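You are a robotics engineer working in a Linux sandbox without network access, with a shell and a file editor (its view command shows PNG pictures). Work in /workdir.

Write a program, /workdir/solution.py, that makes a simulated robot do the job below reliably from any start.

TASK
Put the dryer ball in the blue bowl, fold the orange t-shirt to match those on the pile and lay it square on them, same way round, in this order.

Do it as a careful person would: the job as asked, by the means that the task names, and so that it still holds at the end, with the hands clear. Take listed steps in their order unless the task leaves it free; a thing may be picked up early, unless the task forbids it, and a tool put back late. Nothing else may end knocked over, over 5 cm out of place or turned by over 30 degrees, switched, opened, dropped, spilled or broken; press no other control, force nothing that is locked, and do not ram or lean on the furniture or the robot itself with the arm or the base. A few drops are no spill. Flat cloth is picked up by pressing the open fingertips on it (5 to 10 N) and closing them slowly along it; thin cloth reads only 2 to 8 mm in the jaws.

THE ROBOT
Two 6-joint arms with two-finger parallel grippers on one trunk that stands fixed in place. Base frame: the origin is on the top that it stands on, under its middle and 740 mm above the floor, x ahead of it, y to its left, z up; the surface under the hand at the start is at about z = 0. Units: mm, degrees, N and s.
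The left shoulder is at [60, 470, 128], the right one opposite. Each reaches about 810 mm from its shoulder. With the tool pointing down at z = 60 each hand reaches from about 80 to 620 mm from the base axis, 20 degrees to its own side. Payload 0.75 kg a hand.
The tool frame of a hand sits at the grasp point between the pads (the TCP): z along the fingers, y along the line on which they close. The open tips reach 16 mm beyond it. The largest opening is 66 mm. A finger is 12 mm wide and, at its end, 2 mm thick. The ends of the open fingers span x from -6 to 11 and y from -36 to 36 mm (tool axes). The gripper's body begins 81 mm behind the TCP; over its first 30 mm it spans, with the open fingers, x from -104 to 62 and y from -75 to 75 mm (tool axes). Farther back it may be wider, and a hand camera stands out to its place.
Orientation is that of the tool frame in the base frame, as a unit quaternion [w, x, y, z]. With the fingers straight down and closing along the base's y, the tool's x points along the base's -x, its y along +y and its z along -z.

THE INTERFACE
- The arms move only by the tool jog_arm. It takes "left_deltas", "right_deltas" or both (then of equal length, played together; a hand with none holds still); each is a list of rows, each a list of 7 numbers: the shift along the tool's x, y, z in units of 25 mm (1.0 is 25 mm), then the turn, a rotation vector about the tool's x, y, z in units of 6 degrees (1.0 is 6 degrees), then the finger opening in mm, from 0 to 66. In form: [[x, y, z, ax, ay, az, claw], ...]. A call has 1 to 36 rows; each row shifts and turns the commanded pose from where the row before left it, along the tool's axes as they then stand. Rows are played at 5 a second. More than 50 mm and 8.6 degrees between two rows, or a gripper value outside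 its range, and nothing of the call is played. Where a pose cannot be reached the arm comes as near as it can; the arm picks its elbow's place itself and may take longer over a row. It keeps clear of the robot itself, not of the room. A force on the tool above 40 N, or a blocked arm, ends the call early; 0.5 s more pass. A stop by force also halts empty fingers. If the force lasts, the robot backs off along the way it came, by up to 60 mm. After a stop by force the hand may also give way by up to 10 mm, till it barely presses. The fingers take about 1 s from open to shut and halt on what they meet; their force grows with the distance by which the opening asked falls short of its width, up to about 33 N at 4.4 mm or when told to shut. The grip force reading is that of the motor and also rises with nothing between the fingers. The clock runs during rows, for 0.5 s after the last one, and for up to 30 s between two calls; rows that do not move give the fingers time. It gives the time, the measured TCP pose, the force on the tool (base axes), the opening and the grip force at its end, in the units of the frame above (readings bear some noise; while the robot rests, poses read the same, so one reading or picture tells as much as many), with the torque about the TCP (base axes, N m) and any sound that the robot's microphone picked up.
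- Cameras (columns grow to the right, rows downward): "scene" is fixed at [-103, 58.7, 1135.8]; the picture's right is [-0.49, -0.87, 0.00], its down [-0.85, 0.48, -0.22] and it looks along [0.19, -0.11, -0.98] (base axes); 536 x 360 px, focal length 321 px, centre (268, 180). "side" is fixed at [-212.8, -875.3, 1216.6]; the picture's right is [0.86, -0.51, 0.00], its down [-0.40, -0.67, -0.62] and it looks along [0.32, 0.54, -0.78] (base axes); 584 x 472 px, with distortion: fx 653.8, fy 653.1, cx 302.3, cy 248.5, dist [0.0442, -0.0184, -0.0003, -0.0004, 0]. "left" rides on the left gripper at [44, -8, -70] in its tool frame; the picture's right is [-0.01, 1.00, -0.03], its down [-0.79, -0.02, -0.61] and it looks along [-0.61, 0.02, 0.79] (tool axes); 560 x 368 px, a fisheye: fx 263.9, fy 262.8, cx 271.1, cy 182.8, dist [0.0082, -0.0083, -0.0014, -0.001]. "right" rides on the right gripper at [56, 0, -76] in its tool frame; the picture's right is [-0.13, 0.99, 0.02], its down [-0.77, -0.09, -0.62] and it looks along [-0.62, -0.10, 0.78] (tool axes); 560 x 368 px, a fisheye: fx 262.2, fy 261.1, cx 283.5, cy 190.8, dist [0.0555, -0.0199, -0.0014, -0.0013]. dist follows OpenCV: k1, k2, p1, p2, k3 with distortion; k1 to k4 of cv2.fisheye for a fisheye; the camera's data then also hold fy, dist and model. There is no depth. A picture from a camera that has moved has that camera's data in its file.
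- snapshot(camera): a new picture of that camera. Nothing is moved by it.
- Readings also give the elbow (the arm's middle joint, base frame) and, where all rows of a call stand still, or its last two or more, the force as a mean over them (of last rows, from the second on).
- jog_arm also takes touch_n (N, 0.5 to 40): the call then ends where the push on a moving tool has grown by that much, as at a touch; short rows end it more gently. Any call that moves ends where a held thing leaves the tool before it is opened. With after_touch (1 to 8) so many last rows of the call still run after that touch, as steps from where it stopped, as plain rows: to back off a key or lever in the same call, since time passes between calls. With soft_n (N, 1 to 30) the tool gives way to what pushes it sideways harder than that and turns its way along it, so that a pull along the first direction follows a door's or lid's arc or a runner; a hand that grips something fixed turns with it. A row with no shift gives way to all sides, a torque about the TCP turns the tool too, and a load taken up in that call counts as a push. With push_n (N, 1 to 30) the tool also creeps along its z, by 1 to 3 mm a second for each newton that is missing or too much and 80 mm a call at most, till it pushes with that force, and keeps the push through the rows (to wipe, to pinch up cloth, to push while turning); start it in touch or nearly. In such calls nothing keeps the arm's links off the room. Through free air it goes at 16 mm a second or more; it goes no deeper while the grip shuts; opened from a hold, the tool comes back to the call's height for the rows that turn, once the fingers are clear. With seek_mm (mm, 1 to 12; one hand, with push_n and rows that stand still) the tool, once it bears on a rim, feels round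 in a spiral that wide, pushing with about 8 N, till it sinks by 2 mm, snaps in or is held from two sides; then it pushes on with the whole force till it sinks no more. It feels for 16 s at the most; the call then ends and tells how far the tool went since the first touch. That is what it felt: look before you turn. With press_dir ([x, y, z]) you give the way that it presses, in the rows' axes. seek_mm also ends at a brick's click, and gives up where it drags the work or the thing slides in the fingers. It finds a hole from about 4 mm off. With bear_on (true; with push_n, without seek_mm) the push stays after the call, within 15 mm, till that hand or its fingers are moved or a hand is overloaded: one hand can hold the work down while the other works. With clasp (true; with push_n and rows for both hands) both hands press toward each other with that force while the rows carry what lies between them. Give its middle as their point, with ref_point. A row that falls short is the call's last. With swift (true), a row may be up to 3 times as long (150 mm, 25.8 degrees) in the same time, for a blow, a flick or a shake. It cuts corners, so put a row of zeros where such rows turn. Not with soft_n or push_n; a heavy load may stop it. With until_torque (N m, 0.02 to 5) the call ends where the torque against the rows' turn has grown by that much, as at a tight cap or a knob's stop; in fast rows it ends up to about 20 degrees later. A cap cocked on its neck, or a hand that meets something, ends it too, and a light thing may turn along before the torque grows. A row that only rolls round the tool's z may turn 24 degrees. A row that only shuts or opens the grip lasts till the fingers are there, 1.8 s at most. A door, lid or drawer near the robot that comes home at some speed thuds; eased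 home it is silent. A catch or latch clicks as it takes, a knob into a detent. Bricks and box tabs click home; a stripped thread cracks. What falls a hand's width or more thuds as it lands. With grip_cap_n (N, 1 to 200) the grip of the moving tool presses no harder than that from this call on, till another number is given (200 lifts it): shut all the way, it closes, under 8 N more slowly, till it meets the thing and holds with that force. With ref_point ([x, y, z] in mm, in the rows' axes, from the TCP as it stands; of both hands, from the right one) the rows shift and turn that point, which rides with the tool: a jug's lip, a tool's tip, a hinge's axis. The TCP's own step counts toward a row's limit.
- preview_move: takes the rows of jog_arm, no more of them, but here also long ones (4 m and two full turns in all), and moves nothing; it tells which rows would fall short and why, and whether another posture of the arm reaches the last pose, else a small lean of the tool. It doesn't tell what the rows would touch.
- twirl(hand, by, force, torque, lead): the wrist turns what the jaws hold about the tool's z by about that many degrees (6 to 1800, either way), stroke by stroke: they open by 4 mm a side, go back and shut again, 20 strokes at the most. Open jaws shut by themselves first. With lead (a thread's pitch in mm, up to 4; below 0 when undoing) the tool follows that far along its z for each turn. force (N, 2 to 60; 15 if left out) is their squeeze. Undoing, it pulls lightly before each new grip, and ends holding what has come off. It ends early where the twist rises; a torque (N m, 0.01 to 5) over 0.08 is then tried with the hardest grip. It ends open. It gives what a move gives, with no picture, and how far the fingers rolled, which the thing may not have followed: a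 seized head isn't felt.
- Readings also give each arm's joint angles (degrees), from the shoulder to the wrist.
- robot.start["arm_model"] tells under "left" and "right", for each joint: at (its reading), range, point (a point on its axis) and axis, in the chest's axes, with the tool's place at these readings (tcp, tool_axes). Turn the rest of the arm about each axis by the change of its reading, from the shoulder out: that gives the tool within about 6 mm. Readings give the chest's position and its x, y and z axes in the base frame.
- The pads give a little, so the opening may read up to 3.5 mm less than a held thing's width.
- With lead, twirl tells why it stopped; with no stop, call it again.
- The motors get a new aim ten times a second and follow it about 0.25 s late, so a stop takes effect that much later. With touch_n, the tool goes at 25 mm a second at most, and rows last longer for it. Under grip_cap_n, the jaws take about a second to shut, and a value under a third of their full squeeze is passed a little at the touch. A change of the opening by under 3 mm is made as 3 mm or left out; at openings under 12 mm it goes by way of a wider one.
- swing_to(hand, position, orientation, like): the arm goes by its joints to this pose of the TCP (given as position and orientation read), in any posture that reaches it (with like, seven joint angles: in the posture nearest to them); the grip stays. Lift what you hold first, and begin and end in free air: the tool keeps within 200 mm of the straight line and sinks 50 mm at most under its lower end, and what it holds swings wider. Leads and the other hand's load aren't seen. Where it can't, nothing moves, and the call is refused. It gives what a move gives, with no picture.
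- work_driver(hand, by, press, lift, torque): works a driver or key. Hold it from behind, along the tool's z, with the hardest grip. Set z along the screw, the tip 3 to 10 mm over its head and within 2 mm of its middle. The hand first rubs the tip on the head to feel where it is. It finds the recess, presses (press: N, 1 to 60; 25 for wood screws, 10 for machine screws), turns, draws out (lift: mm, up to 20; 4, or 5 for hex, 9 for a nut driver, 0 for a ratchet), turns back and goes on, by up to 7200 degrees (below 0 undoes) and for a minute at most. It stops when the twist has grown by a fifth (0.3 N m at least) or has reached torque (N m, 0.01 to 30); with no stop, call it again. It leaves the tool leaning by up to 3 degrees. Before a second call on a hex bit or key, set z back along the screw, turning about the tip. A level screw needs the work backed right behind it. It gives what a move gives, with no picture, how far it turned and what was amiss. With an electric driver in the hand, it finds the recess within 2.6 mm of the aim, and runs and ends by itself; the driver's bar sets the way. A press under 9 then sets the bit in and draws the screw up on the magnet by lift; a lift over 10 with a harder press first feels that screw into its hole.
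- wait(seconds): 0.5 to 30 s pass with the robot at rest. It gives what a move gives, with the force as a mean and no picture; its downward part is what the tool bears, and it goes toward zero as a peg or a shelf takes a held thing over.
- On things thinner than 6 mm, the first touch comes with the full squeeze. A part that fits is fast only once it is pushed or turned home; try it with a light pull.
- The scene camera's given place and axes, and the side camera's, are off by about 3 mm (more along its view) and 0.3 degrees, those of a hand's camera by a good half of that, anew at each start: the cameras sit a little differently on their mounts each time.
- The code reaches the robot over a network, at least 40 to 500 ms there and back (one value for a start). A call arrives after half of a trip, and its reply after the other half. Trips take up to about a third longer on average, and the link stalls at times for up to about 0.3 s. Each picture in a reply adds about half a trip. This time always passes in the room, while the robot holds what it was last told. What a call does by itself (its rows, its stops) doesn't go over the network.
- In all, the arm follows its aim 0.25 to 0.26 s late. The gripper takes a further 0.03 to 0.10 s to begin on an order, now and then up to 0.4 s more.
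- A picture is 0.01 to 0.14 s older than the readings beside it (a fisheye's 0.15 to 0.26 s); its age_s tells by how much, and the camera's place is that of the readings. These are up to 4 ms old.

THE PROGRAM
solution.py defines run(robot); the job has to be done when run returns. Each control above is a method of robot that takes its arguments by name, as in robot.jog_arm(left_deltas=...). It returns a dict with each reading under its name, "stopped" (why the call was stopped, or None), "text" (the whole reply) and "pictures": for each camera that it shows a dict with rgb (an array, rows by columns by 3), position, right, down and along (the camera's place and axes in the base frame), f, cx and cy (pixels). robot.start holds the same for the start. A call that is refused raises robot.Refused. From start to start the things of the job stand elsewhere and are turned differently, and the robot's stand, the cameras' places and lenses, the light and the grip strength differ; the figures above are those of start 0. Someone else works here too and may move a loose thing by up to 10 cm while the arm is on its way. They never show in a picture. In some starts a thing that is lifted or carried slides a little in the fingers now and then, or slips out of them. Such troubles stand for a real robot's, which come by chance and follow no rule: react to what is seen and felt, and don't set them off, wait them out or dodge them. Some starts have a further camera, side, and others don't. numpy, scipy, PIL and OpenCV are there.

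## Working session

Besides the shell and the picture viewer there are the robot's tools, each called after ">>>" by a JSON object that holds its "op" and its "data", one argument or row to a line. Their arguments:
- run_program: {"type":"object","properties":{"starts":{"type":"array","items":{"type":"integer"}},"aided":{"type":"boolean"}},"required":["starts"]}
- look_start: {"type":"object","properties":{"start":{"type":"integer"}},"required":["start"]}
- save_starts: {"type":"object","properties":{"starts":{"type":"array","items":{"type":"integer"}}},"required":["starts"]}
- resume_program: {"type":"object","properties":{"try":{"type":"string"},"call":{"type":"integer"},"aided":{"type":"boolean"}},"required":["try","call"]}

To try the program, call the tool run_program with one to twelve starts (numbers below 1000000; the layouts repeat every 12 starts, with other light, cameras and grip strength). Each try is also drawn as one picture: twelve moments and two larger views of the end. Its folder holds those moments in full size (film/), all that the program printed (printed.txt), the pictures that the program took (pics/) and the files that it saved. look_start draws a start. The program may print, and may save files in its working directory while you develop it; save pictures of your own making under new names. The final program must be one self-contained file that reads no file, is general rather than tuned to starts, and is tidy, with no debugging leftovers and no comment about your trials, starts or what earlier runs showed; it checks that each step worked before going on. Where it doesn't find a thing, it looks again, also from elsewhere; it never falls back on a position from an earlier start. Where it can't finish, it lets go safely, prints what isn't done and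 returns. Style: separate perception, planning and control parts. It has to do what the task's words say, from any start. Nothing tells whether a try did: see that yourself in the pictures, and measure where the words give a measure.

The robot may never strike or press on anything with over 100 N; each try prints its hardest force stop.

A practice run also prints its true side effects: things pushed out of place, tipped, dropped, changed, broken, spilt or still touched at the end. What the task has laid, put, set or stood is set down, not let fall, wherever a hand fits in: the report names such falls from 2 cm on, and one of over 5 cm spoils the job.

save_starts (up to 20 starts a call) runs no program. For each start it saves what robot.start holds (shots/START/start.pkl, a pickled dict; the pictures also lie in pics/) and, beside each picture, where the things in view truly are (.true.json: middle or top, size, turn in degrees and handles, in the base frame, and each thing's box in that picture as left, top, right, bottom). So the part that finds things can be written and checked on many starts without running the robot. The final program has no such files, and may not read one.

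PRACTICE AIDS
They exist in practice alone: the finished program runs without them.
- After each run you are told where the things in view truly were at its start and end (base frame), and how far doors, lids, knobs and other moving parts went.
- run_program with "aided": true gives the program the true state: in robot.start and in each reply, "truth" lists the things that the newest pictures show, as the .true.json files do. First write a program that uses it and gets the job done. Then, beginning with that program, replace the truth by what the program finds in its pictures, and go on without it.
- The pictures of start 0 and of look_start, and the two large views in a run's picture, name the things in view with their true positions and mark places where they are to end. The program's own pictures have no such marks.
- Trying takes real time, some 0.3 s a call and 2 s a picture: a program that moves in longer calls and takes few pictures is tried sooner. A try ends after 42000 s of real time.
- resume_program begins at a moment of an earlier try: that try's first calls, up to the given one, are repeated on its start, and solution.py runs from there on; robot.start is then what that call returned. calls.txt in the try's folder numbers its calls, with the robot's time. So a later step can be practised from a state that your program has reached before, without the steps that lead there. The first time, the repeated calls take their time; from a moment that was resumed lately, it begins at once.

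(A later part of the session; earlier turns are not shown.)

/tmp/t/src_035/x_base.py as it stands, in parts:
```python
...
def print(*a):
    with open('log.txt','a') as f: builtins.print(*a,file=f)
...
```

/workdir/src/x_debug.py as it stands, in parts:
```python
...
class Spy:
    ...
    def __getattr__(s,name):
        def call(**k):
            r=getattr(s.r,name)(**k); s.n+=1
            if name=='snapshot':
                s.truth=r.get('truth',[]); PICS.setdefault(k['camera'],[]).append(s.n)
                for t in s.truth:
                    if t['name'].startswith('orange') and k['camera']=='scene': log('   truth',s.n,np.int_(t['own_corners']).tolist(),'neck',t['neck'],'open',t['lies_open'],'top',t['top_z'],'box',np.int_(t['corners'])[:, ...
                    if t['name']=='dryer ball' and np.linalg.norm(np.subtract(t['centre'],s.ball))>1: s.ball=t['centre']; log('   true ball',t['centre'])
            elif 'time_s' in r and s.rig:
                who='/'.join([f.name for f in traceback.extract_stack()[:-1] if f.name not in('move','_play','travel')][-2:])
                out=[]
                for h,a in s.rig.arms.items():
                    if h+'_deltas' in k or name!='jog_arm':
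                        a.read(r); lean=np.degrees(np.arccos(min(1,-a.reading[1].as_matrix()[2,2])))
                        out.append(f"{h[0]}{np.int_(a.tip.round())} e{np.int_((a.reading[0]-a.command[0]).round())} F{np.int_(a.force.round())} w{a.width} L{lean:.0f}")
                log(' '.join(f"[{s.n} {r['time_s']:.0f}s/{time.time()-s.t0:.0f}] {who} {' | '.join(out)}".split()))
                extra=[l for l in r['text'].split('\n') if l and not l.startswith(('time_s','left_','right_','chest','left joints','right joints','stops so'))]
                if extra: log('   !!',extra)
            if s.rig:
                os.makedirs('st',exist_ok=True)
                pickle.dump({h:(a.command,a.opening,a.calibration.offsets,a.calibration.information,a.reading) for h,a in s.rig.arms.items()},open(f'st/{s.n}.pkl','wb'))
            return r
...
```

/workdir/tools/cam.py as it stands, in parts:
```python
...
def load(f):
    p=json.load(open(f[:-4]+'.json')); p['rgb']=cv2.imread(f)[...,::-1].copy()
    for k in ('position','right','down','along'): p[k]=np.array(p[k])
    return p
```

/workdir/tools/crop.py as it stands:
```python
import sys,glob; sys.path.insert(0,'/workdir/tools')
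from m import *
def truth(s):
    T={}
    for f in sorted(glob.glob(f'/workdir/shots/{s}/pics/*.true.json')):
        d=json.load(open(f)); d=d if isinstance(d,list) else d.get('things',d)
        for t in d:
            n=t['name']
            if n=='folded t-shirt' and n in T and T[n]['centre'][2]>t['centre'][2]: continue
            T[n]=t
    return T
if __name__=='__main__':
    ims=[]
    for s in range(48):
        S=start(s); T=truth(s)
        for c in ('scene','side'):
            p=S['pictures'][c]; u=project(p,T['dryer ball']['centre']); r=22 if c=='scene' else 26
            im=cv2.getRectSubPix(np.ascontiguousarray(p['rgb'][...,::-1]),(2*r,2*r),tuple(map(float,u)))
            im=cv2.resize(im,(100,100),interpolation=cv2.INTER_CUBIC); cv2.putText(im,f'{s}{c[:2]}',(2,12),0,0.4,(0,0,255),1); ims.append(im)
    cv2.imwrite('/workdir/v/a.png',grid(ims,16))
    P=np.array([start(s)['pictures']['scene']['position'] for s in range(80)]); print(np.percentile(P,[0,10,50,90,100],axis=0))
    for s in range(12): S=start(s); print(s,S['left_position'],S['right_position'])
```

```bash
cd /workdir; cat src/1_geometry.py; cat tools/lint.py | head -40; cat mk
```

```text
"""Put the dryer ball in the bowl, then spread, fold and stack the orange t-shirt.

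Lengths are in mm and angles in degrees. Places are given in the world frame: the base frame
as the scene camera sees it, with the table top at z = 0.
"""
from collections import namedtuple
from contextlib import suppress
from itertools import product, takewhile

import cv2
import numpy as np
from scipy import ndimage
from scipy.spatial import cKDTree
from scipy.spatial.transform import Rotation

# ======================================================================================
# Geometry
# ======================================================================================

HANDS = ("left", "right")
SIDE = {"left": 1, "right": -1}
SHOULDER = {"left": np.array([60.0, 470.0, 128.0]), "right": np.array([60.0, -470.0, 128.0])}
UPPER_ARM, FOREARM, WRIST_TO_TIP = 305.9, 300.0, 215.7
TCP_TO_TIP = np.array([0.0, 0.0, 16.0])
UP = np.array([0.0, 0.0, 1.0])
TRUNK_RADIUS = 55.0


class Setback(Exception):
    """A step did not go as planned."""


def unit(vector):
    return np.asarray(vector, float) / max(np.linalg.norm(vector), 1e-9)


def heading(angle):
    return np.array([np.cos(np.radians(angle)), np.sin(np.radians(angle))])


def bearing(vector):
    return float(np.degrees(np.arctan2(vector[1], vector[0])))


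def wrapped(angle, period=360.0):
    return (angle + period / 2) % period - period / 2


def at_height(point, z):
    return np.array([point[0], point[1], z], float)


def swung(lean, toward):
    """The rotation that swings downward fingertips by an angle toward a bearing."""
    x, y = heading(toward)
    return Rotation.from_rotvec([lean * y, -lean * x, 0.0], degrees=True)


def tool(yaw, lean=0.0, toward=0.0):
    """Fingers down and turned by yaw; their tips then swung by lean toward a bearing."""
    return swung(lean, toward) * Rotation.from_euler("yz", [180.0, yaw], degrees=True)


def yaw_of(turn):
    x, y, _, _ = turn.as_quat()
    return wrapped(-2 * np.degrees(np.arctan2(x, y)))


def reach(hand, points):
    return np.linalg.norm(np.asarray(points)[..., :2] - SHOULDER[hand][:2], axis=-1)


def reach_bearing(hand, point):
    return bearing(np.asarray(point)[:2] - SHOULDER[hand][:2])


class Frame:
    """A place and a direction on the table, with coordinates along it and to its left."""

    def __init__(self, origin, angle):
        self.origin = np.array(origin[:2], float)
        self.angle = float(wrapped(angle))
        self.along, self.across = heading(angle), heading(angle + 90)

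    def point(self, along, across, z=0.0):
        return at_height(self.origin + along * self.along + across * self.across, z)

    def moved(self, along, across=0.0):
        return Frame(self.point(along, across), self.angle)

    def carried(self, before, after):
        """This frame, carried along by a thing that has moved from one frame to another."""
        return Frame(after.to_world(before.to_local(self.origin)), self.angle + after.angle - before.angle)

    def to_world(self, points):
        return self.origin + np.asarray(points, float) @ np.array([self.along, self.across])

    def to_local(self, points):
        return self.turned_in(np.asarray(points, float)[..., :2] - self.origin)

    def turned_in(self, vectors):
        return vectors @ np.array([self.along, self.across]).T


class Round(namedtuple("Round", "centre radius")):
    def distance(self, points):
        return np.linalg.norm(np.asarray(points)[..., :2] - self.centre, axis=-1) - self.radius


class Box(namedtuple("Box", "frame length width")):
    def distance(self, points):
        beyond = np.abs(self.frame.to_local(points)) - [self.length / 2, self.width / 2]
        return np.linalg.norm(np.maximum(beyond, 0), axis=-1) + np.minimum(beyond.max(axis=-1), 0)

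    def corners(self):
        return self.frame.to_world(np.array(list(product((-0.5, 0.5), repeat=2))) * self[1:])


ARM_FEET = [Box(Frame((5, 470 * side), 0), 320, 220) for side in SIDE.values()]


class Posture:
    """The elbow-up posture of an arm for a pose of its fingertips."""

    def __init__(self, hand, tip, turn):
        _, closing, fingers = turn.as_matrix().T
        shoulder = SHOULDER[hand]
        wrist = np.asarray(tip, float) - WRIST_TO_TIP * fingers
        span = wrist - shoulder
        self.stretch = float(np.linalg.norm(span))
        length = min(self.stretch, UPPER_ARM + FOREARM - 0.1)
        rise = np.arctan2(span[2], np.hypot(span[0], span[1]))
        upper = rise + np.arccos((UPPER_ARM**2 + length**2 - FOREARM**2) / (2 * UPPER_ARM * length))
        outward = unit(at_height(span, 0))
        hinge = np.cross(UP, outward)
        elbow = shoulder + UPPER_ARM * (np.cos(upper) * outward + np.sin(upper) * UP)
        forearm = unit(wrist - elbow)
        wrist_hinge = unit(np.cross(forearm, fingers))
        self.upper_arm_rise = np.degrees(upper)
        self.wrist_bend = np.degrees(np.arccos(np.clip(forearm @ fingers, -1, 1)))
        self.bent_down = np.cross(forearm, fingers) @ hinge > -0.15
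        self.roll = np.degrees(np.arctan2(np.cross(wrist_hinge, closing) @ fingers,
                                          wrist_hinge @ closing))
        self.axes = np.array([UP, hinge, hinge, forearm, wrist_hinge, fingers])
        self.pivots = np.array([shoulder, shoulder, elbow, wrist, wrist, wrist])

    def feasible(self):
        return (self.stretch < 595 and self.upper_arm_rise > 10 and self.bent_down
                and 20 < self.wrist_bend < 123 and abs(self.roll) < 172)

    def twists(self):
        """The hand's twist (turn, shift) for an offset of each joint and of the arm's foot."""
        return np.block([[self.axes.T, np.zeros((3, 3))],
                         [np.cross(self.pivots, self.axes).T, np.eye(3)]])


class Picture:
    """An image together with the model of the camera that took it."""

    def __init__(self, data):
        self.rgb = np.asarray(data["rgb"], np.float32)
        self.position = np.array(data["position"], float)
        self.axes = np.array([data["right"], data["down"], data["along"]], float)
        self.focal = np.array([data["f"], data.get("fy", data["f"])], float)
        self.centre = np.array([data["cx"], data["cy"]], float) - 0.5
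        self.fisheye = data.get("model") == "fisheye"
        self.dist = np.array(data.get("dist", np.zeros(5)), float)

    def displace(self, spin, shift):
        self.position = self.position + shift + np.cross(spin, self.position)
        self.axes = Rotation.from_rotvec(spin).apply(self.axes)

    def project(self, points):
        """Pixels of the points; far outside the image for those that the lens does not show."""
        x, y, z = np.moveaxis((np.asarray(points, float) - self.position) @ self.axes.T, -1, 0)
        k = self.dist
        radius = np.maximum(np.hypot(x, y), 1e-9)
        angle = np.arctan2(radius, z)
        if self.fisheye:
            scale = angle * np.polyval([*k[3::-1], 1.0], angle**2) / radius
            a, b = x * scale, y * scale
        else:
            x, y = x / np.maximum(z, 1.0), y / np.maximum(z, 1.0)
            r2 = x * x + y * y
            scale = 1 + r2 * (k[0] + r2 * (k[1] + r2 * k[4]))
            a = x * scale + 2 * k[2] * x * y + k[3] * (r2 + 2 * x * x)
            b = y * scale + 2 * k[3] * x * y + k[2] * (r2 + 2 * y * y)
        pixels = np.stack([a, b], -1) * self.focal + self.centre
        return np.where((angle < 0.98)[..., None], pixels, -1e4)

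    def shows(self, pixels, margin=2):
        size = np.array(self.rgb.shape[1::-1])
        return np.all((pixels >= margin) & (pixels <= size - 1 - margin), axis=-1)

    def rays(self, pixels):
        points = ((np.asarray(pixels, float) - self.centre) / self.focal).reshape(-1, 1, 2)
        undistort = cv2.fisheye.undistortPoints if self.fisheye else cv2.undistortPoints
        flat = undistort(points, np.eye(3), self.dist).reshape(-1, 2)
        rays = np.column_stack([flat, np.ones(len(flat))]) @ self.axes
        return rays / np.linalg.norm(rays, axis=1, keepdims=True)


import sys,builtins,dis,types,importlib.util
p=sys.argv[1]; sp=importlib.util.spec_from_file_location('s',p); m=importlib.util.module_from_spec(sp); sp.loader.exec_module(m); assert hasattr(m,'run')
used=set()
def walk(c):
    for i in dis.get_instructions(c):
        if i.opname in('LOAD_GLOBAL','LOAD_NAME','LOAD_ATTR','LOAD_METHOD'): used.add(i.argval)
        if i.opname=='LOAD_GLOBAL' and not hasattr(m,i.argval) and not hasattr(builtins,i.argval): print('UNDEFINED',i.argval,'in',c.co_name)
    for k in c.co_consts:
        if isinstance(k,types.CodeType): walk(k)
walk(compile(open(p).read(),p,'exec'))
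names=[n for n in vars(m) if not n.startswith('__')]+[a for c in vars(m).values() if isinstance(c,type) and c.__module__=='s' for a in vars(c) if not a.startswith('_') and (callable(vars(c)[a]) or isinstance(vars(c)[a],property))]
print('unused',[n for n in names if n not in used and n not in('run','resume','RUN')])
#!/bin/sh
cd /workdir; cat src/[1-5]_*.py src/x_debug.py exp.py > solution.py; python tools/lint.py solution.py; date
```

```bash
cd /workdir; for d in runs/036_start*; do echo == ${d##*start} $(grep -h 'PROF final' $d/log.txt | head -1 | cut -c11-); awk '/^lifted/{f=1} f' $d/log.txt | grep 'stack/carry' | tail -1 | cut -d' ' -f4-; grep '^found the pile' $d/log.txt | tail -1 | sed -E 's/np.float64//g; s/([0-9]\.[0-9])[0-9]*/\1/g' | cut -c16-; done; awk '/^lifted/{f=1} f' runs/036_start240/log.txt | head -22 | cut -c1-170
```

```text
== 240 L218 W189 a6 [8 6]
l[296 355 78] e[ 5 -5 0] F[ 6 -3 4] w7.7 L40 | r[269 234 79] e[10 -2 1] F[2 0 5] w5.3 L44
Box(frame=F([329.8 278.3],-14.5), length=(214.0), width=(176.8))
== 241 L215 W195 a2 [ 8 -5]
l[238 314 78] e[ 4 -3 0] F[ 8 -6 1] w6.1 L34 | r[230 185 75] e[12 0 -3] F[ 5 15 4] w6.5 L39
Box(frame=F([283.6 239. ],-6.7), length=(214.7), width=(177.0))
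== 242 L229 W179 a2 [0 1]
l[254 336 80] e[ 0 -6 2] F[ 6 -5 -1] w6.8 L34 | r[247 218 80] e[6 1 2] F[-2 -7 0] w6.5 L37
Box(frame=F([307.8 268.3],-5.8), length=(217.3), width=(178.0))
== 243 L222 W200 a4 [6 9]
l[172 272 80] e[0 0 2] F[ 5 -4 2] w6.4 L31 | r[200 141 75] e[13 0 -3] F[ 7 11 2] w8.1 L37
Box(frame=F([234.7 207.9],6.4), length=(213.0), width=(175.4))
== 244 L213 W171 a-0 [-7 15]
l[225 341 81] e[-1 -8 3] F[ 5 -8 1] w7.5 L29 | r[214 230 78] e[3 3 0] F[ 0 2 -1] w7.8 L40
Box(frame=F([278.6 275.7],-6.7), length=(214.4), width=(176.2))
== 245 L218 W181 a8 [7 9]
l[249 348 77] e[-1 -6 -1] F[ 6 -4 1] w4.9 L32 | r[244 231 75] e[10 1 -3] F[0 0 2] w6.8 L42
Box(frame=F([297.8 279.9],-7.1), length=(212.5), width=(176.5))
== 246 L222 W194 a5 [3 3]
l[262 324 83] e[ 1 -3 5] F[ 7 -3 -1] w5.0 L39 | r[265 200 73] e[14 -2 -5] F[ 9 17 5] w5.5 L37
Box(frame=F([312.5 254.3],-4.8), length=(211.8), width=(175.2))
== 247 L223 W188 a5 [-1 1]
l[284 342 80] e[ 5 -8 2] F[ 8 -4 1] w7.2 L38 | r[266 222 74] e[ 5 1 -4] F[ 5 13 1] w7.4 L41
Box(frame=F([325.8 272.8],-7.6), length=(212.5), width=(177.1))
== 248 L226 W194 a3 [-6 -1]
l[249 363 82] e[ -1 -10 4] F[ 6 -7 -1] w6.8 L32 | r[228 252 84] e[10 0 6] F[ 0 -4 1] w6.8 L45
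Box(frame=F([293.5 293.5],-14.7), length=(213.8), width=(174.7))
== 249 L217 W191 a5 [-1 11]
l[143 325 81] e[ 2 -3 3] F[ 4 -5 2] w4.7 L17 | r[151 199 70] e[ 5 1 -8] F[ 5 20 2] w6.2 L37
Box(frame=F([198.6 259.6],2.3), length=(212.7), width=(174.6))
== 250 L216 W175 a2 [ 0 -4]
l[232 375 79] e[ 2 -9 1] F[ 7 -7 1] w6.8 L26 | r[215 258 80] e[ 4 -1 2] F[-1 -6 2] w7.2 L48
Box(frame=F([275.1 307.8],-9.1), length=(211.6), width=(176.5))
== 251 L228 W180 a0 [ 0 -5]
l[223 293 77] e[ 2 -1 -1] F[ 7 -3 1] w6.5 L34 | r[243 166 75] e[ 9 1 -3] F[ 7 16 2] w8.3 L39
Box(frame=F([286.2 230.5],5.8), length=(213.6), width=(175.8))
lifted 102.76229129846884
[184 354s/1557] stack/carry l[334 340 90] e[ 42 -19 12] F[ 7 -3 -2] w7.5 L41 | r[302 220 86] e[ 43 -16 8] F[ -6 -16 -2] w5.1 L44
[185 356s/1590] stack/carry l[296 355 78] e[ 5 -5 0] F[ 6 -3 4] w7.7 L40 | r[269 234 79] e[10 -2 1] F[2 0 5] w5.3 L44
[186 357s/1613] stack/let_go l[294 359 75] e[ 2 0 -3] F[ 5 0 -1] w23.8 L39 | r[267 234 75] e[ 8 -2 -3] F[-1 -8 1] w24.0 L44
[187 359s/1631] stack/let_go l[294 375 129] e[-1 0 -6] F[ 0 0 -5] w23.6 L39 | r[257 217 123] e[ 2 -2 -30] F[-2 -6 -4] w24.3 L42
[188 360s/1634] stack/stroke l[289 343 129] e[ 3 1 -3] F[7 0 1] w0.0 L39 | r[264 248 120] e[ 1 -5 -12] F[ -4 -16 -1] w0.0 L51
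[189 363s/1649] stroke/press l[289 340 72] e[5 0 4] F[-1 3 15] w0.0 L39 | r[267 260 75] e[ 4 3 20] F[ 0 2 12] w0.0 L54
[190 364s/1669] stroke/press l[289 340 72] e[5 0 3] F[ 3 4 12] w0.0 L39
[191 365s/1701] stack/stroke l[291 361 72] e[ 0 -8 2] F[-6 -5 9] w0.0 L40 | r[260 242 73] e[ 0 5 18] F[-1 -1 9] w0.0 L45
[192 367s/1723] stack/stroke l[291 363 125] e[-1 2 -7] F[ 0 -1 -4] w0.0 L39 | r[261 240 96] e[ 1 -2 -36] F[ 0 2 -5] w0.0 L47
[193 373s/1727] final/park l[339 499 196] e[-1 -1 -2] F[-4 -1 -3] w0.0 L2 | r[ 337 -500 197] e[-3 0 -1] F[-6 1 -4] w0.0 L1
[195 377s/1730] go/final l[328 315 366] e[-2 1 -4] F[-5 1 -4] w66.0 L21
TOPVIEW 10
[197 380s/1733] look_at_shirt/park l[342 498 198] e[ 2 -2 0] F[4 0 3] w66.0 L2
   truth 198 [[265, 283, 72], [283, 296, 75], [341, 252, 80], [292, 279, 84]] neck [234.0, 289.0, 63.0] open 0.26 top 99.0 box [[221, 215], [427, 185], [445, 345], [257, 
PROF final L218 W189 a6 [8 6]
[199 386s/1737] go/stroke l[403 330 129] e[-3 3 -3] F[-6 3 -1] w0.0 L1 | r[274 235 123] e[ 0 -3 -9] F[ -5 -19 -2] w0.0 L49
[200 388s/1750] stroke/press l[412 324 71] e[4 0 3] F[-2 0 9] w0.0 L2 | r[277 245 79] e[ 3 3 24] F[ 1 3 16] w0.0 L52
[201 389s/1766] stroke/press r[276 243 79] e[2 1 6] F[-1 -2 8] w0.0 L52
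[202 391s/1788] go/stroke l[409 318 71] e[9 9 4] F[5 3 7] w0.0 L1 | r[273 241 78] e[17 -4 5] F[ -2 -14 5] w0.0 L47
[203 392s/1805] go/stroke l[407 320 119] e[ -2 2 -12] F[ 0 -1 -5] w0.0 L1 | r[273 237 95] e[ 0 -4 -37] F[ 2 8 -4] w0.0 L47
[204 397s/1809] final/park l[343 498 194] e[ 3 -2 -3] F[8 0 2] w0.0 L2 | r[ 337 -503 198] e[-2 -3 0] F[-6 2 -5] w0.0 L1
```

```bash
cd /workdir; ls runs/036_start240/pics | tail -8; ls runs/036_start240/film; cat runs/036_start240/printed.txt | head; python - <<'E'
import json,glob
f=sorted(glob.glob('/workdir/shots/0/**/*scene*.true.json',recursive=True))[0]
d=json.load(open(f))
for t in (d if isinstance(d,list) else d.get('things',d)): print(t)
E
```

```text
234_left.json
234_left.png
236_scene.json
236_scene.png
237_scene.json
237_scene.png
248_scene.json
248_scene.png
00_0s.png
01_36s.png
02_95s.png
03_132s.png
04_200s.png
05_226s.png
06_248s.png
07_293s.png
08_331s.png
09_381s.png
10_406s.png
11_430s.png
{'name': 'dryer ball', 'centre': [100.0, 258.0, 27.0], 'size': [57.0, 57.0, 54.0], 'yaw': 71.0, 'tilt': 0, 'foot_top_z': [0.0, 54.0], 'box': [180, 219, 197, 236]}
{'name': 'blue bowl', 'top': [272.0, -494.0, 3.0], 'size': [81.0, 81.0], 'yaw': 97.0}
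{'name': 'orange t-shirt', 'centre': [270.0, -110.0, 20.0], 'corners': [[230.0, 10.0, 2.0], [184.0, -200.0, 18.0], [395.0, -202.0, 3.0], [363.0, 9.0, 5.0]], 'top_z': 67.0, 'own_corners': [[311.0, -109.0, 2.0], [319.0, -85.0, 1.0], [238.0, -19.0, 1.0], [392.0, -172.0, 1.0]], 'lies_open': 0.28, 'neck': [281.0, -158.0, 1.0], 'box': [217, 101, 291, 165]}
{'name': 'enamel bowl', 'centre': [272.0, -494.0, 19.0], 'size': [118.0, 118.0, 40.0], 'yaw': 97.0, 'tilt': 0, 'foot_top_z': [0.0, 39.0], 'box': [331, 74, 362, 103]}
{'name': 'folded t-shirt', 'centre': [336.0, 383.0, 51.0], 'size': [189.0, 229.0, 21.0], 'yaw': 91.0, 'tilt': 0, 'foot_top_z': [41.0, 62.0], 'box': [90, 150, 147, 221]}
{'name': 'folded t-shirt', 'centre': [328.0, 375.0, 30.0], 'size': [189.0, 229.0, 21.0], 'yaw': 92.0, 'tilt': 0, 'foot_top_z': [18.0, 43.0], 'box': [117, 151, 149, 221]}
{'name': 'folded t-shirt', 'centre': [334.0, 384.0, 10.0], 'size': [189.0, 229.0, 21.0], 'yaw': 89.0, 'tilt': 0, 'foot_top_z': [-3.0, 22.0]}
```

```bash
cd /workdir/tools; rm -f ../v/a.png; cat st.py; for d in ../runs/036_start*; do echo ${d##*start} $(grep -h '^sleeve\|^corner\|^flattened' $d/log.txt | sed -E 's/np.float64//g; s/([0-9]\.[0-9][0-9])[0-9]*/\1/g; s/Body\(frame=F//' | tr '\n' ';'); done; python sd.py 036:241,243,246,251 2,3,4,5,6 260 5 80
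```

```text
"""st.py run[:starts] [slice] [mm/px] [cols] [y0,y1]: top views; one scene picture after each side picture (i.e. after each handling)"""
from mm import *
def scenes(d):
    fs=[f for f in sorted(glob.glob(d+'/pics/*.png')) if not os.path.basename(f).startswith('000')]
    out=[];want=False
    for f in fs:
        if f.endswith('side.png'): want=True
        elif f.endswith('scene.png') and want: out.append(f); want=False
    return out
if __name__=='__main__':
    sl=sys.argv[2] if len(sys.argv)>2 else ':'; k=float(sys.argv[3]) if len(sys.argv)>3 else 2.8
    y0,y1=eval(sys.argv[5]) if len(sys.argv)>5 else (-310,480)
    rows=[]
    for d in dirs(sys.argv[1]):
        fs=eval(f'scenes(d)[{sl}]'); r=[top(load(f),0,-40,520,y0,y1,k,False) for f in fs]
        for t,f in zip(r,fs): cv2.putText(t,d.split('start')[-1]+':'+os.path.basename(f)[:3],(2,12),0,0.45,(0,0,255),1)
        if r: rows.append(r)
    n=max(map(len,rows)); c=int(sys.argv[4]) if len(sys.argv)>4 else n
    cv2.imwrite('/workdir/v/a.png',grid(sum([r+[r[0]*0]*(n-len(r)) for r in rows],[]),c))
240 flattened ([87.2 0.6],3.0), width=(313.26), match=(0.92));sleeve left 332 170 0 1.0;corner F([139.5 150.8],117.4) 15;sleeve right 338 160 0 1.0;corner F([ 151.8 -144. ],-100.3) 20;
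241 flattened ([86.8 4.5],-4.0), width=(316.09), match=(0.93));sleeve left 337 149 0 1.0;corner F([163.7 159.8],108.2) 20;sleeve right 325 226 0 0.0;corner F([ 127.6 -151.2],-110.8) 15;
242 flattened ([76.1 15.4],-3.0), width=(321.77), match=(0.93));sleeve left 326 219 45 0.0;corner F([131.7 159.5],107.2) 30;sleeve right 326 224 0 0.0;corner F([ 127.6 -131.8],-101.7) 15;
243 flattened ([ 67.8 -27.9],-6.0), width=(312.88), match=(0.90));sleeve left 319 210 0 0.0;corner F([121.8 114.6],98.0) 65;sleeve right 341 165 0 1.0;corner F([ 105.6 -175.7],-107.8) 35;
244 flattened ([73.8 6.7],5.0), width=(316.04), match=(0.94));sleeve left 354 169 15 1.0;corner F([125.5 153.2],111.7) 30;sleeve right 340 169 0 1.0;corner F([ 161.8 -129.7],-89.3) 30;
245 flattened ([80.4 -6.5],-2.0), width=(321.63), match=(0.93));sleeve left 341 180 30 0.0;corner F([131.6 131.1],106.2) 20;sleeve right 347 175 0 0.9;corner F([ 131.6 -155.8],-103.1) 25;
246 flattened ([71.7 0.9],-1.0), width=(308.11), match=(0.86));sleeve left 337 177 0 0.6;corner F([139.8 142.1],108.2) 65;sleeve right 340 150 0 1.0;corner F([ 125.6 -151.8],-105.0) 65;
247 flattened ([79. 19.8],0.0), width=(310.49), match=(0.90));sleeve left 330 208 0 0.0;corner F([127.6 161.5],116.6) 30;sleeve right 314 217 0 0.0;corner F([ 123.8 -131. ],-105.3) 15;
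248 flattened ([80.6 16.8],-5.0), width=(320.13), match=(0.94));sleeve left 323 214 0 0.0;corner F([139.8 160.2],103.3) 30;sleeve right 329 214 0 0.0;corner F([ 113.7 -133.3],-107.4) 10;
249 flattened ([ 72.1 -26.8],1.0), width=(316.54), match=(0.91));sleeve left 315 209 0 0.0;corner F([119.7 106.9],107.8) 5;sleeve right 318 220 0 0.0;corner F([ 121.5 -173.4],-101.6) 35;
250 flattened ([ 80.6 -12. ],-3.0), width=(317.42), match=(0.93));sleeve left 326 215 0 0.0;corner F([141.8 123.8],101.5) 20;sleeve right 323 217 0 0.0;corner F([ 113.9 -162.1],-111.8) 25;
251 flattened ([ 83.2 -12.2],5.0), width=(309.56), match=(0.93));sleeve left 353 148 0 1.0;corner F([119.5 133.7],118.9) 15;sleeve right 342 160 0 1.0;corner F([ 167.9 -154.6],-91.9) 25;
```

View /workdir/v/a.png

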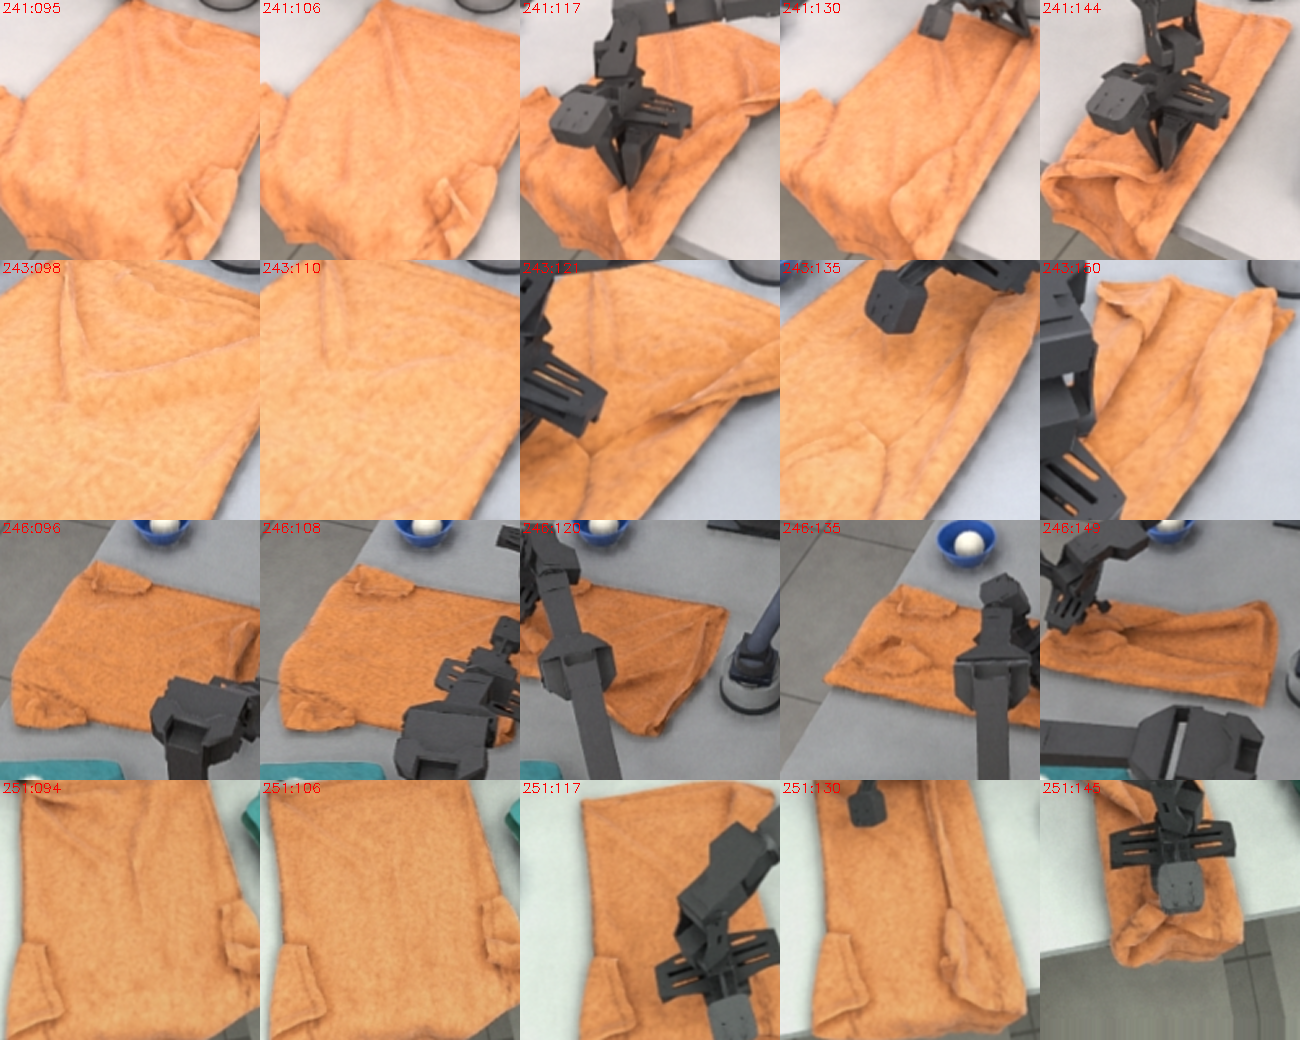

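```bash
cd /workdir; for r in 031 033 035 036; do for d in runs/${r}_start*; do echo ${d##*start} $(grep -h 'true ball' $d/log.txt | sed 's/true ball//; s/\.0//g; s/ //g' | tr '\n' ' ') $(grep -h 'SETBACK\|left the tool\|thud' $d/log.txt | cut -c1-70 | tr '\n' ';'); done; done | cut -c1-220
```

```text
204 [100,258,27] [132,5,27] [275,-492,31] !! ['stopped in row 2 (left hand): the held thing left the tool; th;
205 [56,200,26] [346,7,26] [231,-406,30]
206 [105,292,21] [127,100,21] [292,-414,25]
207 [18,328,21] [113,64,21] [154,-296,25] raise (Slip if "left the tool" in reason else Setback)(f"a move wa;
208 [73,311,24] [130,-78,24] [358,-251,28]
209 [72,268,24] [131,10,24] [273,-318,27]
210 [23,187,17] [131,20,17] [366,-309,21]
211 [33,269,16] [126,-82,16] [147,-232,20]
212 [11,204,25] [128,-114,25] [223,-253,29]
213 [-4,279,23] [125,-138,23] [228,-338,27]
214 [-5,331,19] [362,1,19] [249,-300,23]
215 [52,163,23] [287,27,23] [219,-334,27]
216 [100,258,27] [132,4,27] [356,-533,91] [272,-495,31]
217 [56,200,26] [356,9,26] [329,-440,98] [249,-403,30]
218 [105,292,21] [126,103,21] [372,-451,82] [286,-411,25]
219 [18,328,21] [116,75,21] [246,-320,85] [161,-281,25]
220 [73,311,24] [131,-87,24] [437,-295,89] [352,-255,28]
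221 [72,268,24] [133,8,24] [345,-356,89] [259,-314,27]
222 [23,187,17] [130,29,17] [447,-342,78] [359,-297,21]
223 [33,269,16] [127,-79,16] [234,-259,74] [151,-221,20] SETBACK the pile could not be brought within reach;SETBACK the pile could not be brought within reach;
224 [11,204,25] [126,-108,25] [312,-283,86] [224,-238,29]
225 [-4,279,23] [115,95,23] [332,-393,85] [246,-353,27]
226 [-5,331,19] [364,0,19] [337,-334,80] [254,-287,23]
227 [52,163,23] [285,35,23] [309,-363,85] [225,-322,27] !! ['stopped in row 3 (right hand): the held thing left the tool; t; !! ['stopped in row 2 (right hand): the held thing left the tool; t;
228 [100,258,27] [131,6,27] [352,-536,89] [269,-497,31]
229 [56,201,26] [357,0,26] [326,-438,90] [242,-400,30]
230 [105,292,21] [125,101,21] [377,-451,80] [292,-411,25]
231 [18,328,21] [126,80,21] [240,-337,83] [157,-297,25]
232 [73,311,24] [133,-70,24] [446,-282,88] [362,-238,28]
233 [72,268,24] [132,7,24] [355,-345,86] [269,-306,27]
234 [23,187,17] [129,24,17] [449,-346,78] [364,-300,21]
235 [33,269,16] [127,-84,16] [226,-262,74] [143,-225,20]
236 [11,204,25] [127,-102,25] [316,-288,85] [231,-246,29]
237 [-4,279,23] [112,91,23] [323,-393,84] [238,-353,27] raise (Slip if "left the tool" in reason else Setback)(f"a move wa;
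238 [-5,331,19] [362,0,19] [338,-343,83] [251,-300,23]
239 [52,163,23] [284,35,23] [302,-363,88] [217,-325,27]
240 [100,258,27] [132,4,27] [362,-526,92] [277,-487,31]
241 [56,201,26] [344,9,26] [318,-443,89] [233,-406,30]
242 [105,292,21] [125,102,21] [383,-452,80] [298,-413,25]
243 [18,328,21] [111,63,21] [234,-331,87] [152,-294,25]
244 [73,311,24] [132,-83,24] [440,-289,87] [353,-248,28]
245 [72,268,24] [131,10,24] [341,-360,88] [256,-320,27]
246 [23,187,17] [130,36,17] [439,-337,78] [350,-294,21]
247 [33,269,16] [128,-85,16] [232,-266,74] [150,-228,20]
248 [11,204,25] [127,-104,25] [314,-289,84] [229,-245,29]
249 [-4,279,23] [110,96,23] [318,-396,87] [231,-357,27]
250 [-5,331,19] [365,1,19] [340,-344,83] [254,-306,23]
251 [52,163,23] [290,36,23] [306,-360,83] [222,-321,27]
```

```bash
cd /workdir; cat /tmp/t/smoke.py; cat /tmp/t/pl.py | head -70; cat tools/ed.py
```

```text
import sys,os; sys.path[:0]=['/workdir','/workdir/tools']
from st import *
from fake import Fake
os.chdir('/tmp/t')
import solution as S
d='/workdir/runs/031_start213'; st=[d+'/pics/000_scene.png']+scenes(d)
class F(Fake):
    def snapshot(s,camera):
        s.scenes=st[:1]; return Fake.snapshot(s,camera)
L=[]; S.log=lambda *a:L.append(' '.join(map(str,a)))
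old=S.Job.lay
def lay(s,*a,**k):
    old(s,*a,**k)
    if len(st)>1: st.pop(0)
S.Job.lay=lay
fb=S.find_ball; B=fb(S.Picture(load(st[0]))); S.find_ball=lambda p,e=None: B if e is None else B._replace(centre=np.array(e))
S.ball_in_bowl=lambda p:True
S.find_pile=lambda p:S.Box(S.Frame((204,274),2),214,177)
of=S.Shirt.far_end; S.Shirt.far_end=lambda s,f:(of(s,f) if s.outline else 0)-50*(sys._getframe(1).f_code.co_name=='lift_parcel'); ob=S.Shirt.bounds
def bounds(s,f):
    lo,hi=ob(s,f); n=sys._getframe(1).f_code.co_name
    return lo,hi-[50*(n=='lift_parcel'),0]
S.Shirt.bounds=bounds
r=F(9,[]); S.run(r); j=S.spied(r); j.survey(); j.slide_pile(-30)
print('\n'.join(l[:1500 if l.startswith('FAIL') else 150] for l in L if not l.startswith(('[','   ','found'))))
import sys; sys.path[:0]=['/workdir','/workdir/tools']
from crop import *
from fake import Fake
import solution as S, time, pickle
S.log=lambda *a:0
EDGE=[(480,-2.5),(452,-6),(468,2),(462,5),(470,-2.5),(468,0),(472,-3.5),(490,-1),(456,-2.5),(458,1),(460,.5),(462,1)]
class Sh(S.Shirt):
    def __init__(s,F,poly):
        m=np.zeros(S.GRID.shape[:2],np.uint8); cv2.fillPoly(m,[np.int32((F.to_world(poly)-S.GRID_ORIGIN)/2)[:,::-1]],1); s.mask=m>0; s.outline=S.outline_of(s.mask)
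FULL=np.r_[S.SHIRT_SHAPE,S.SHIRT_SHAPE[::-1]*[1,-1]]; rect=lambda a,b,w:np.array([(a,w),(b,w),(b,-w),(a,-w)],float)
ALL=[]
for k in range(13):
    T=truth(k)
    if k==12: EDGE.append((462,5)); T={'enamel bowl':dict(centre=[384.,-358]),'folded t-shirt':dict(centre=[243.,160],yaw=106)}
    room=S.Room(S.Frame((EDGE[k][0],0),EDGE[k][1]),S.Round(np.array(T['enamel bowl']['centre'][:2]),60),S.Box(S.Frame(T['folded t-shirt']['centre'],T['folded t-shirt']['yaw']-90),214,177))
    rig=S.Rig(Fake(k,[])); rig.park(); out=[]
    def go(name,H):
        try:
            g=H.grips
            rig.travel({h:x[0] for h,x in g.items()}); L=lambda:[int(np.degrees(np.arccos(min(1,-rig.arms[h].command[1].as_matrix()[2,2])))) for h in S.HANDS]; a=L()
            if 0: a+=[int(np.degrees((rig.arms[h].command[1]*g[h][0].turn.inv()).magnitude())) for h in S.HANDS]+[int(x[0].opening) for x in g.values()]
            rig.move(g)
            for h in g:
                r=[S.Posture(h,*c[0]).roll for c in rig._legs(h,g[h][-1:]+H.paths[h])]
                if np.abs(np.diff(r)).max()>170: out.append(f'WRAP {h} {np.int_(r)}')
            rig.move(H.paths)
            out.append(f'{name}{a}{L()}'.replace(' ','')); rig.let_go(g); rig.park()
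        except S.Setback as e: out.append(f'{name} FAIL {e}')
    d0=room.slide_for_room(); home=room.pile; out.append(f'crowd {room.crowding(room.folding_place()):.0f} d0={d0}'); room=S.Room(room.edge,room.bowl,S.slid(home,0,d0)); pl=room.folding_place(); 0
    sh=Sh(S.Frame((400,0),180),rect(0,290,157)); go('s2',S.spreading(sh,0,S.fit_body(sh.outline),room))
    sh=Sh(pl,FULL)
    for h in S.HANDS: go('f',S.sleeve_fold(sh,0,S.Body(pl,312,1),h,room))
    fl=np.array([(0,0),(0,95),(30,140),(120,90),(415,90)],float); sh=Sh(pl,np.r_[fl,fl[::-1]*[1,-1]])
    for h in S.HANDS: go('c',S.corner_fold(sh,0,S.Body(pl,312,1),h,room))
    sh=Sh(pl,rect(0,415,92)); H=S.drawing_in(sh,0,S.Body(pl,312,1)); P=S.half_fold(H.grips,S.Frame(pl.point(320,0),pl.angle)); go('h',H._replace(paths={h:H.paths[h]+P[h] for h in P}))
    sh=Sh(pl,rect(115,345,90)); hang=165; parcel=S.box_around(sh.mask,0); R=rig.arms['right'].command_for
    S.log=lambda *a:out.append(np.round(a[1:])); d=S.slide_for_reach(room.pile,d0,parcel,hang,R); S.log=lambda *a:0; pile=S.slid(room.pile,d0,d)
    for p,a,b in ((home,0,d0),(room.pile,d0,d),(pile,d,0)):
        if a!=b: w=S.sliding(p,a,b); out.append(int(w[0].opening)); rig.travel({'left':w[0]}); rig.move({'left':w}); rig.park()
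    H=S.lifting(sh,0,parcel,hang); by=S.reach_beyond(pile,parcel,hang,R); P=S.stacking({h:p[-1] for h,p in H.paths.items()},parcel,hang,pile,by)
    go('t',H._replace(paths={h:H.paths[h]+P[h] for h in P}))
    out.append(d); st=lambda n,P:go(n,S.Handling({h:p[:1] for h,p in P.items()},{h:p[1:] for h,p in P.items()}))
    st('fl',S.flattening(S.Body(pl.moved(-12),295,1))); out.append([S.clears_trunk(h,*p[0][:3]) for h,p in S.flattening(S.Body(pl.moved(-12),295,1)).items()]); st('sm',S.smoothing({h:p[-1] for h,p in P.items()})); st('sh',S.shifting(pile,pile.frame.moved(10,10),74)); w=S.making_way(parcel,hang,room.with_pile(pile)); out.append(int(S.misfit(parcel,w))); st('dr',S.shifting(parcel,w,14))
    print(k,pl,pile.frame,*out)
import os
F={'g':'1_geometry','q':'2_perception','p':'3_planning','c':'4_control','t':'5_task','x':'x_debug'}
def path(k): return '/workdir/exp.py' if k=='e' else f'/workdir/src/{F[k]}.py'
def sub(k,a,b,c=1):
    p=path(k); s=open(p).read(); assert a in s,(p,a); open(p,'w').write(s.replace(a,b,c))
def between(k,a,b,new):
    p=path(k); s=open(p).read(); i=s.index(a); j=s.index(b,i+1) if b else len(s); open(p,'w').write(s[:i]+new+s[j:])
```

```bash
cd /workdir; for r in 010 014 017 028; do for d in runs/${r}_start*; do echo $r ${d##*start} $(grep -h 'true ball' $d/log.txt | sed 's/true ball//; s/\.0//g; s/ //g' | tr '\n' ' '); done; done | cut -c1-150 | awk 'NF>5 || /215/'; grep -v 'cal ' runs/036_start251/log.txt | sed -n 1,200p | grep -n 'ball' | cut -c1-150 | head -24
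```

```text
010 10 [-5,331,19] [363,-1,19] [248,-303,89] [245,-300,23]
010 12 [100,258,27] [130,8,27] [269,-491,95] [268,-489,31]
010 16 [73,311,24] [131,-84,24] [362,-249,87] [361,-249,86] [359,-249,28]
010 2 [105,292,21] [125,102,21] [290,-409,84] [289,-408,25]
010 3 [18,328,21] [113,64,21] [154,-290,90] [153,-291,89] [155,-295,25]
010 32 [11,204,25] [126,-128,25] [223,-252,86] [220,-250,29]
010 9 [-4,279,23] [123,-137,23] [237,-339,83] [235,-341,27]
014 206 [105,292,21] [126,102,21] [333,-500,211] [441,-260,23] [289,-417,26]
014 208 [73,311,24] [130,-76,24] [360,-250,28] [330,-275,29]
014 212 [11,204,25] [-55,186,25] [127,-116,25] [224,-252,29]
014 214 [-5,331,19] [363,-1,19] [348,68,20] [361,1,19] [248,-302,24]
014 215 [52,163,23] [22,98,23]
017 212 [11,204,25] [-36,228,26] [-34,227,25] [128,-116,25] [222,-254,29]
017 213 [-4,279,23] [-34,288,23] [-82,303,23] [126,-142,23] [226,-340,27]
017 215 [52,163,23] [286,29,23] [219,-333,27]
028 215 [52,163,23] [286,28,23] [221,-330,27]
3:   true ball [52.0, 163.0, 23.0]
13:   ball 0.74 [ 57. 168.]
14:found the dryer ball Round(centre=array([ 57., 168.]), radius=np.float64(27.0))
39:   ball 0.73 [ 57. 168.]
40:found the dryer ball Round(centre=array([ 57., 168.]), radius=np.float64(27.0))
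42:[29 38s/33] put_ball_in_bowl/pick_ball l[ 59 169 72] e[2 1 0] F[ 1 -2 4] w65.9 L1
43:   ball 0.88 [ 57. 161.]
44:[31 41s/36] put_ball_in_bowl/pick_ball l[ 58 160 13] e[2 0 1] F[ 0 -2 3] w65.9 L1
45:[32 42s/38] put_ball_in_bowl/pick_ball l[ 58 161 11] e[ 2 1 -1] F[0 3 6] w51.8 L1
46:[33 47s/42] move_ball_to/carry_ball l[291 38 71] e[1 2 1] F[ 1 -1 3] w51.8 L1
47:[34 48s/44] move_ball_to/press l[291 36 10] e[2 1 3] F[ 1 -2 9] w51.8 L1
48:[35 50s/46] put_ball_in_bowl/move_ball_to l[291 36 10] e[2 1 3] F[-1 3 0] w65.9 L1
49:[36 52s/46] put_ball_in_bowl/move_ball_to l[290 39 48] e[ 1 5 -19] F[ 0 -1 -5] w65.9 L3
51:   true ball [290.0, 36.0, 23.0]
53:   ball 0.55 [291.  42.]
54:found the dryer ball Round(centre=array([291.,  42.]), radius=np.float64(26.0))
55:[39 60s/53] put_ball_in_bowl/pick_ball r[293 40 78] e[ 2 -2 6] F[0 2 2] w65.9 L0
56:   ball 0.81 [284.  40.]
57:[41 63s/56] put_ball_in_bowl/pick_ball r[284 43 17] e[2 1 5] F[1 1 3] w65.9 L0
58:[42 64s/57] put_ball_in_bowl/pick_ball r[284 43 16] e[2 1 4] F[2 4 9] w53.6 L0
59:[43 69s/62] put_ball_in_bowl/carry_ball r[ 307 -355 74] e[1 1 4] F[1 0 4] w53.6 L0
60:   true ball [306.0, -360.0, 83.0]
62:[45 71s/64] move_ball_to/carry_ball r[ 223 -314 74] e[1 3 4] F[1 0 2] w53.6 L1
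63:[46 73s/66] move_ball_to/press r[ 223 -315 17] e[1 4 6] F[-5 -1 20] w53.6 L1
```

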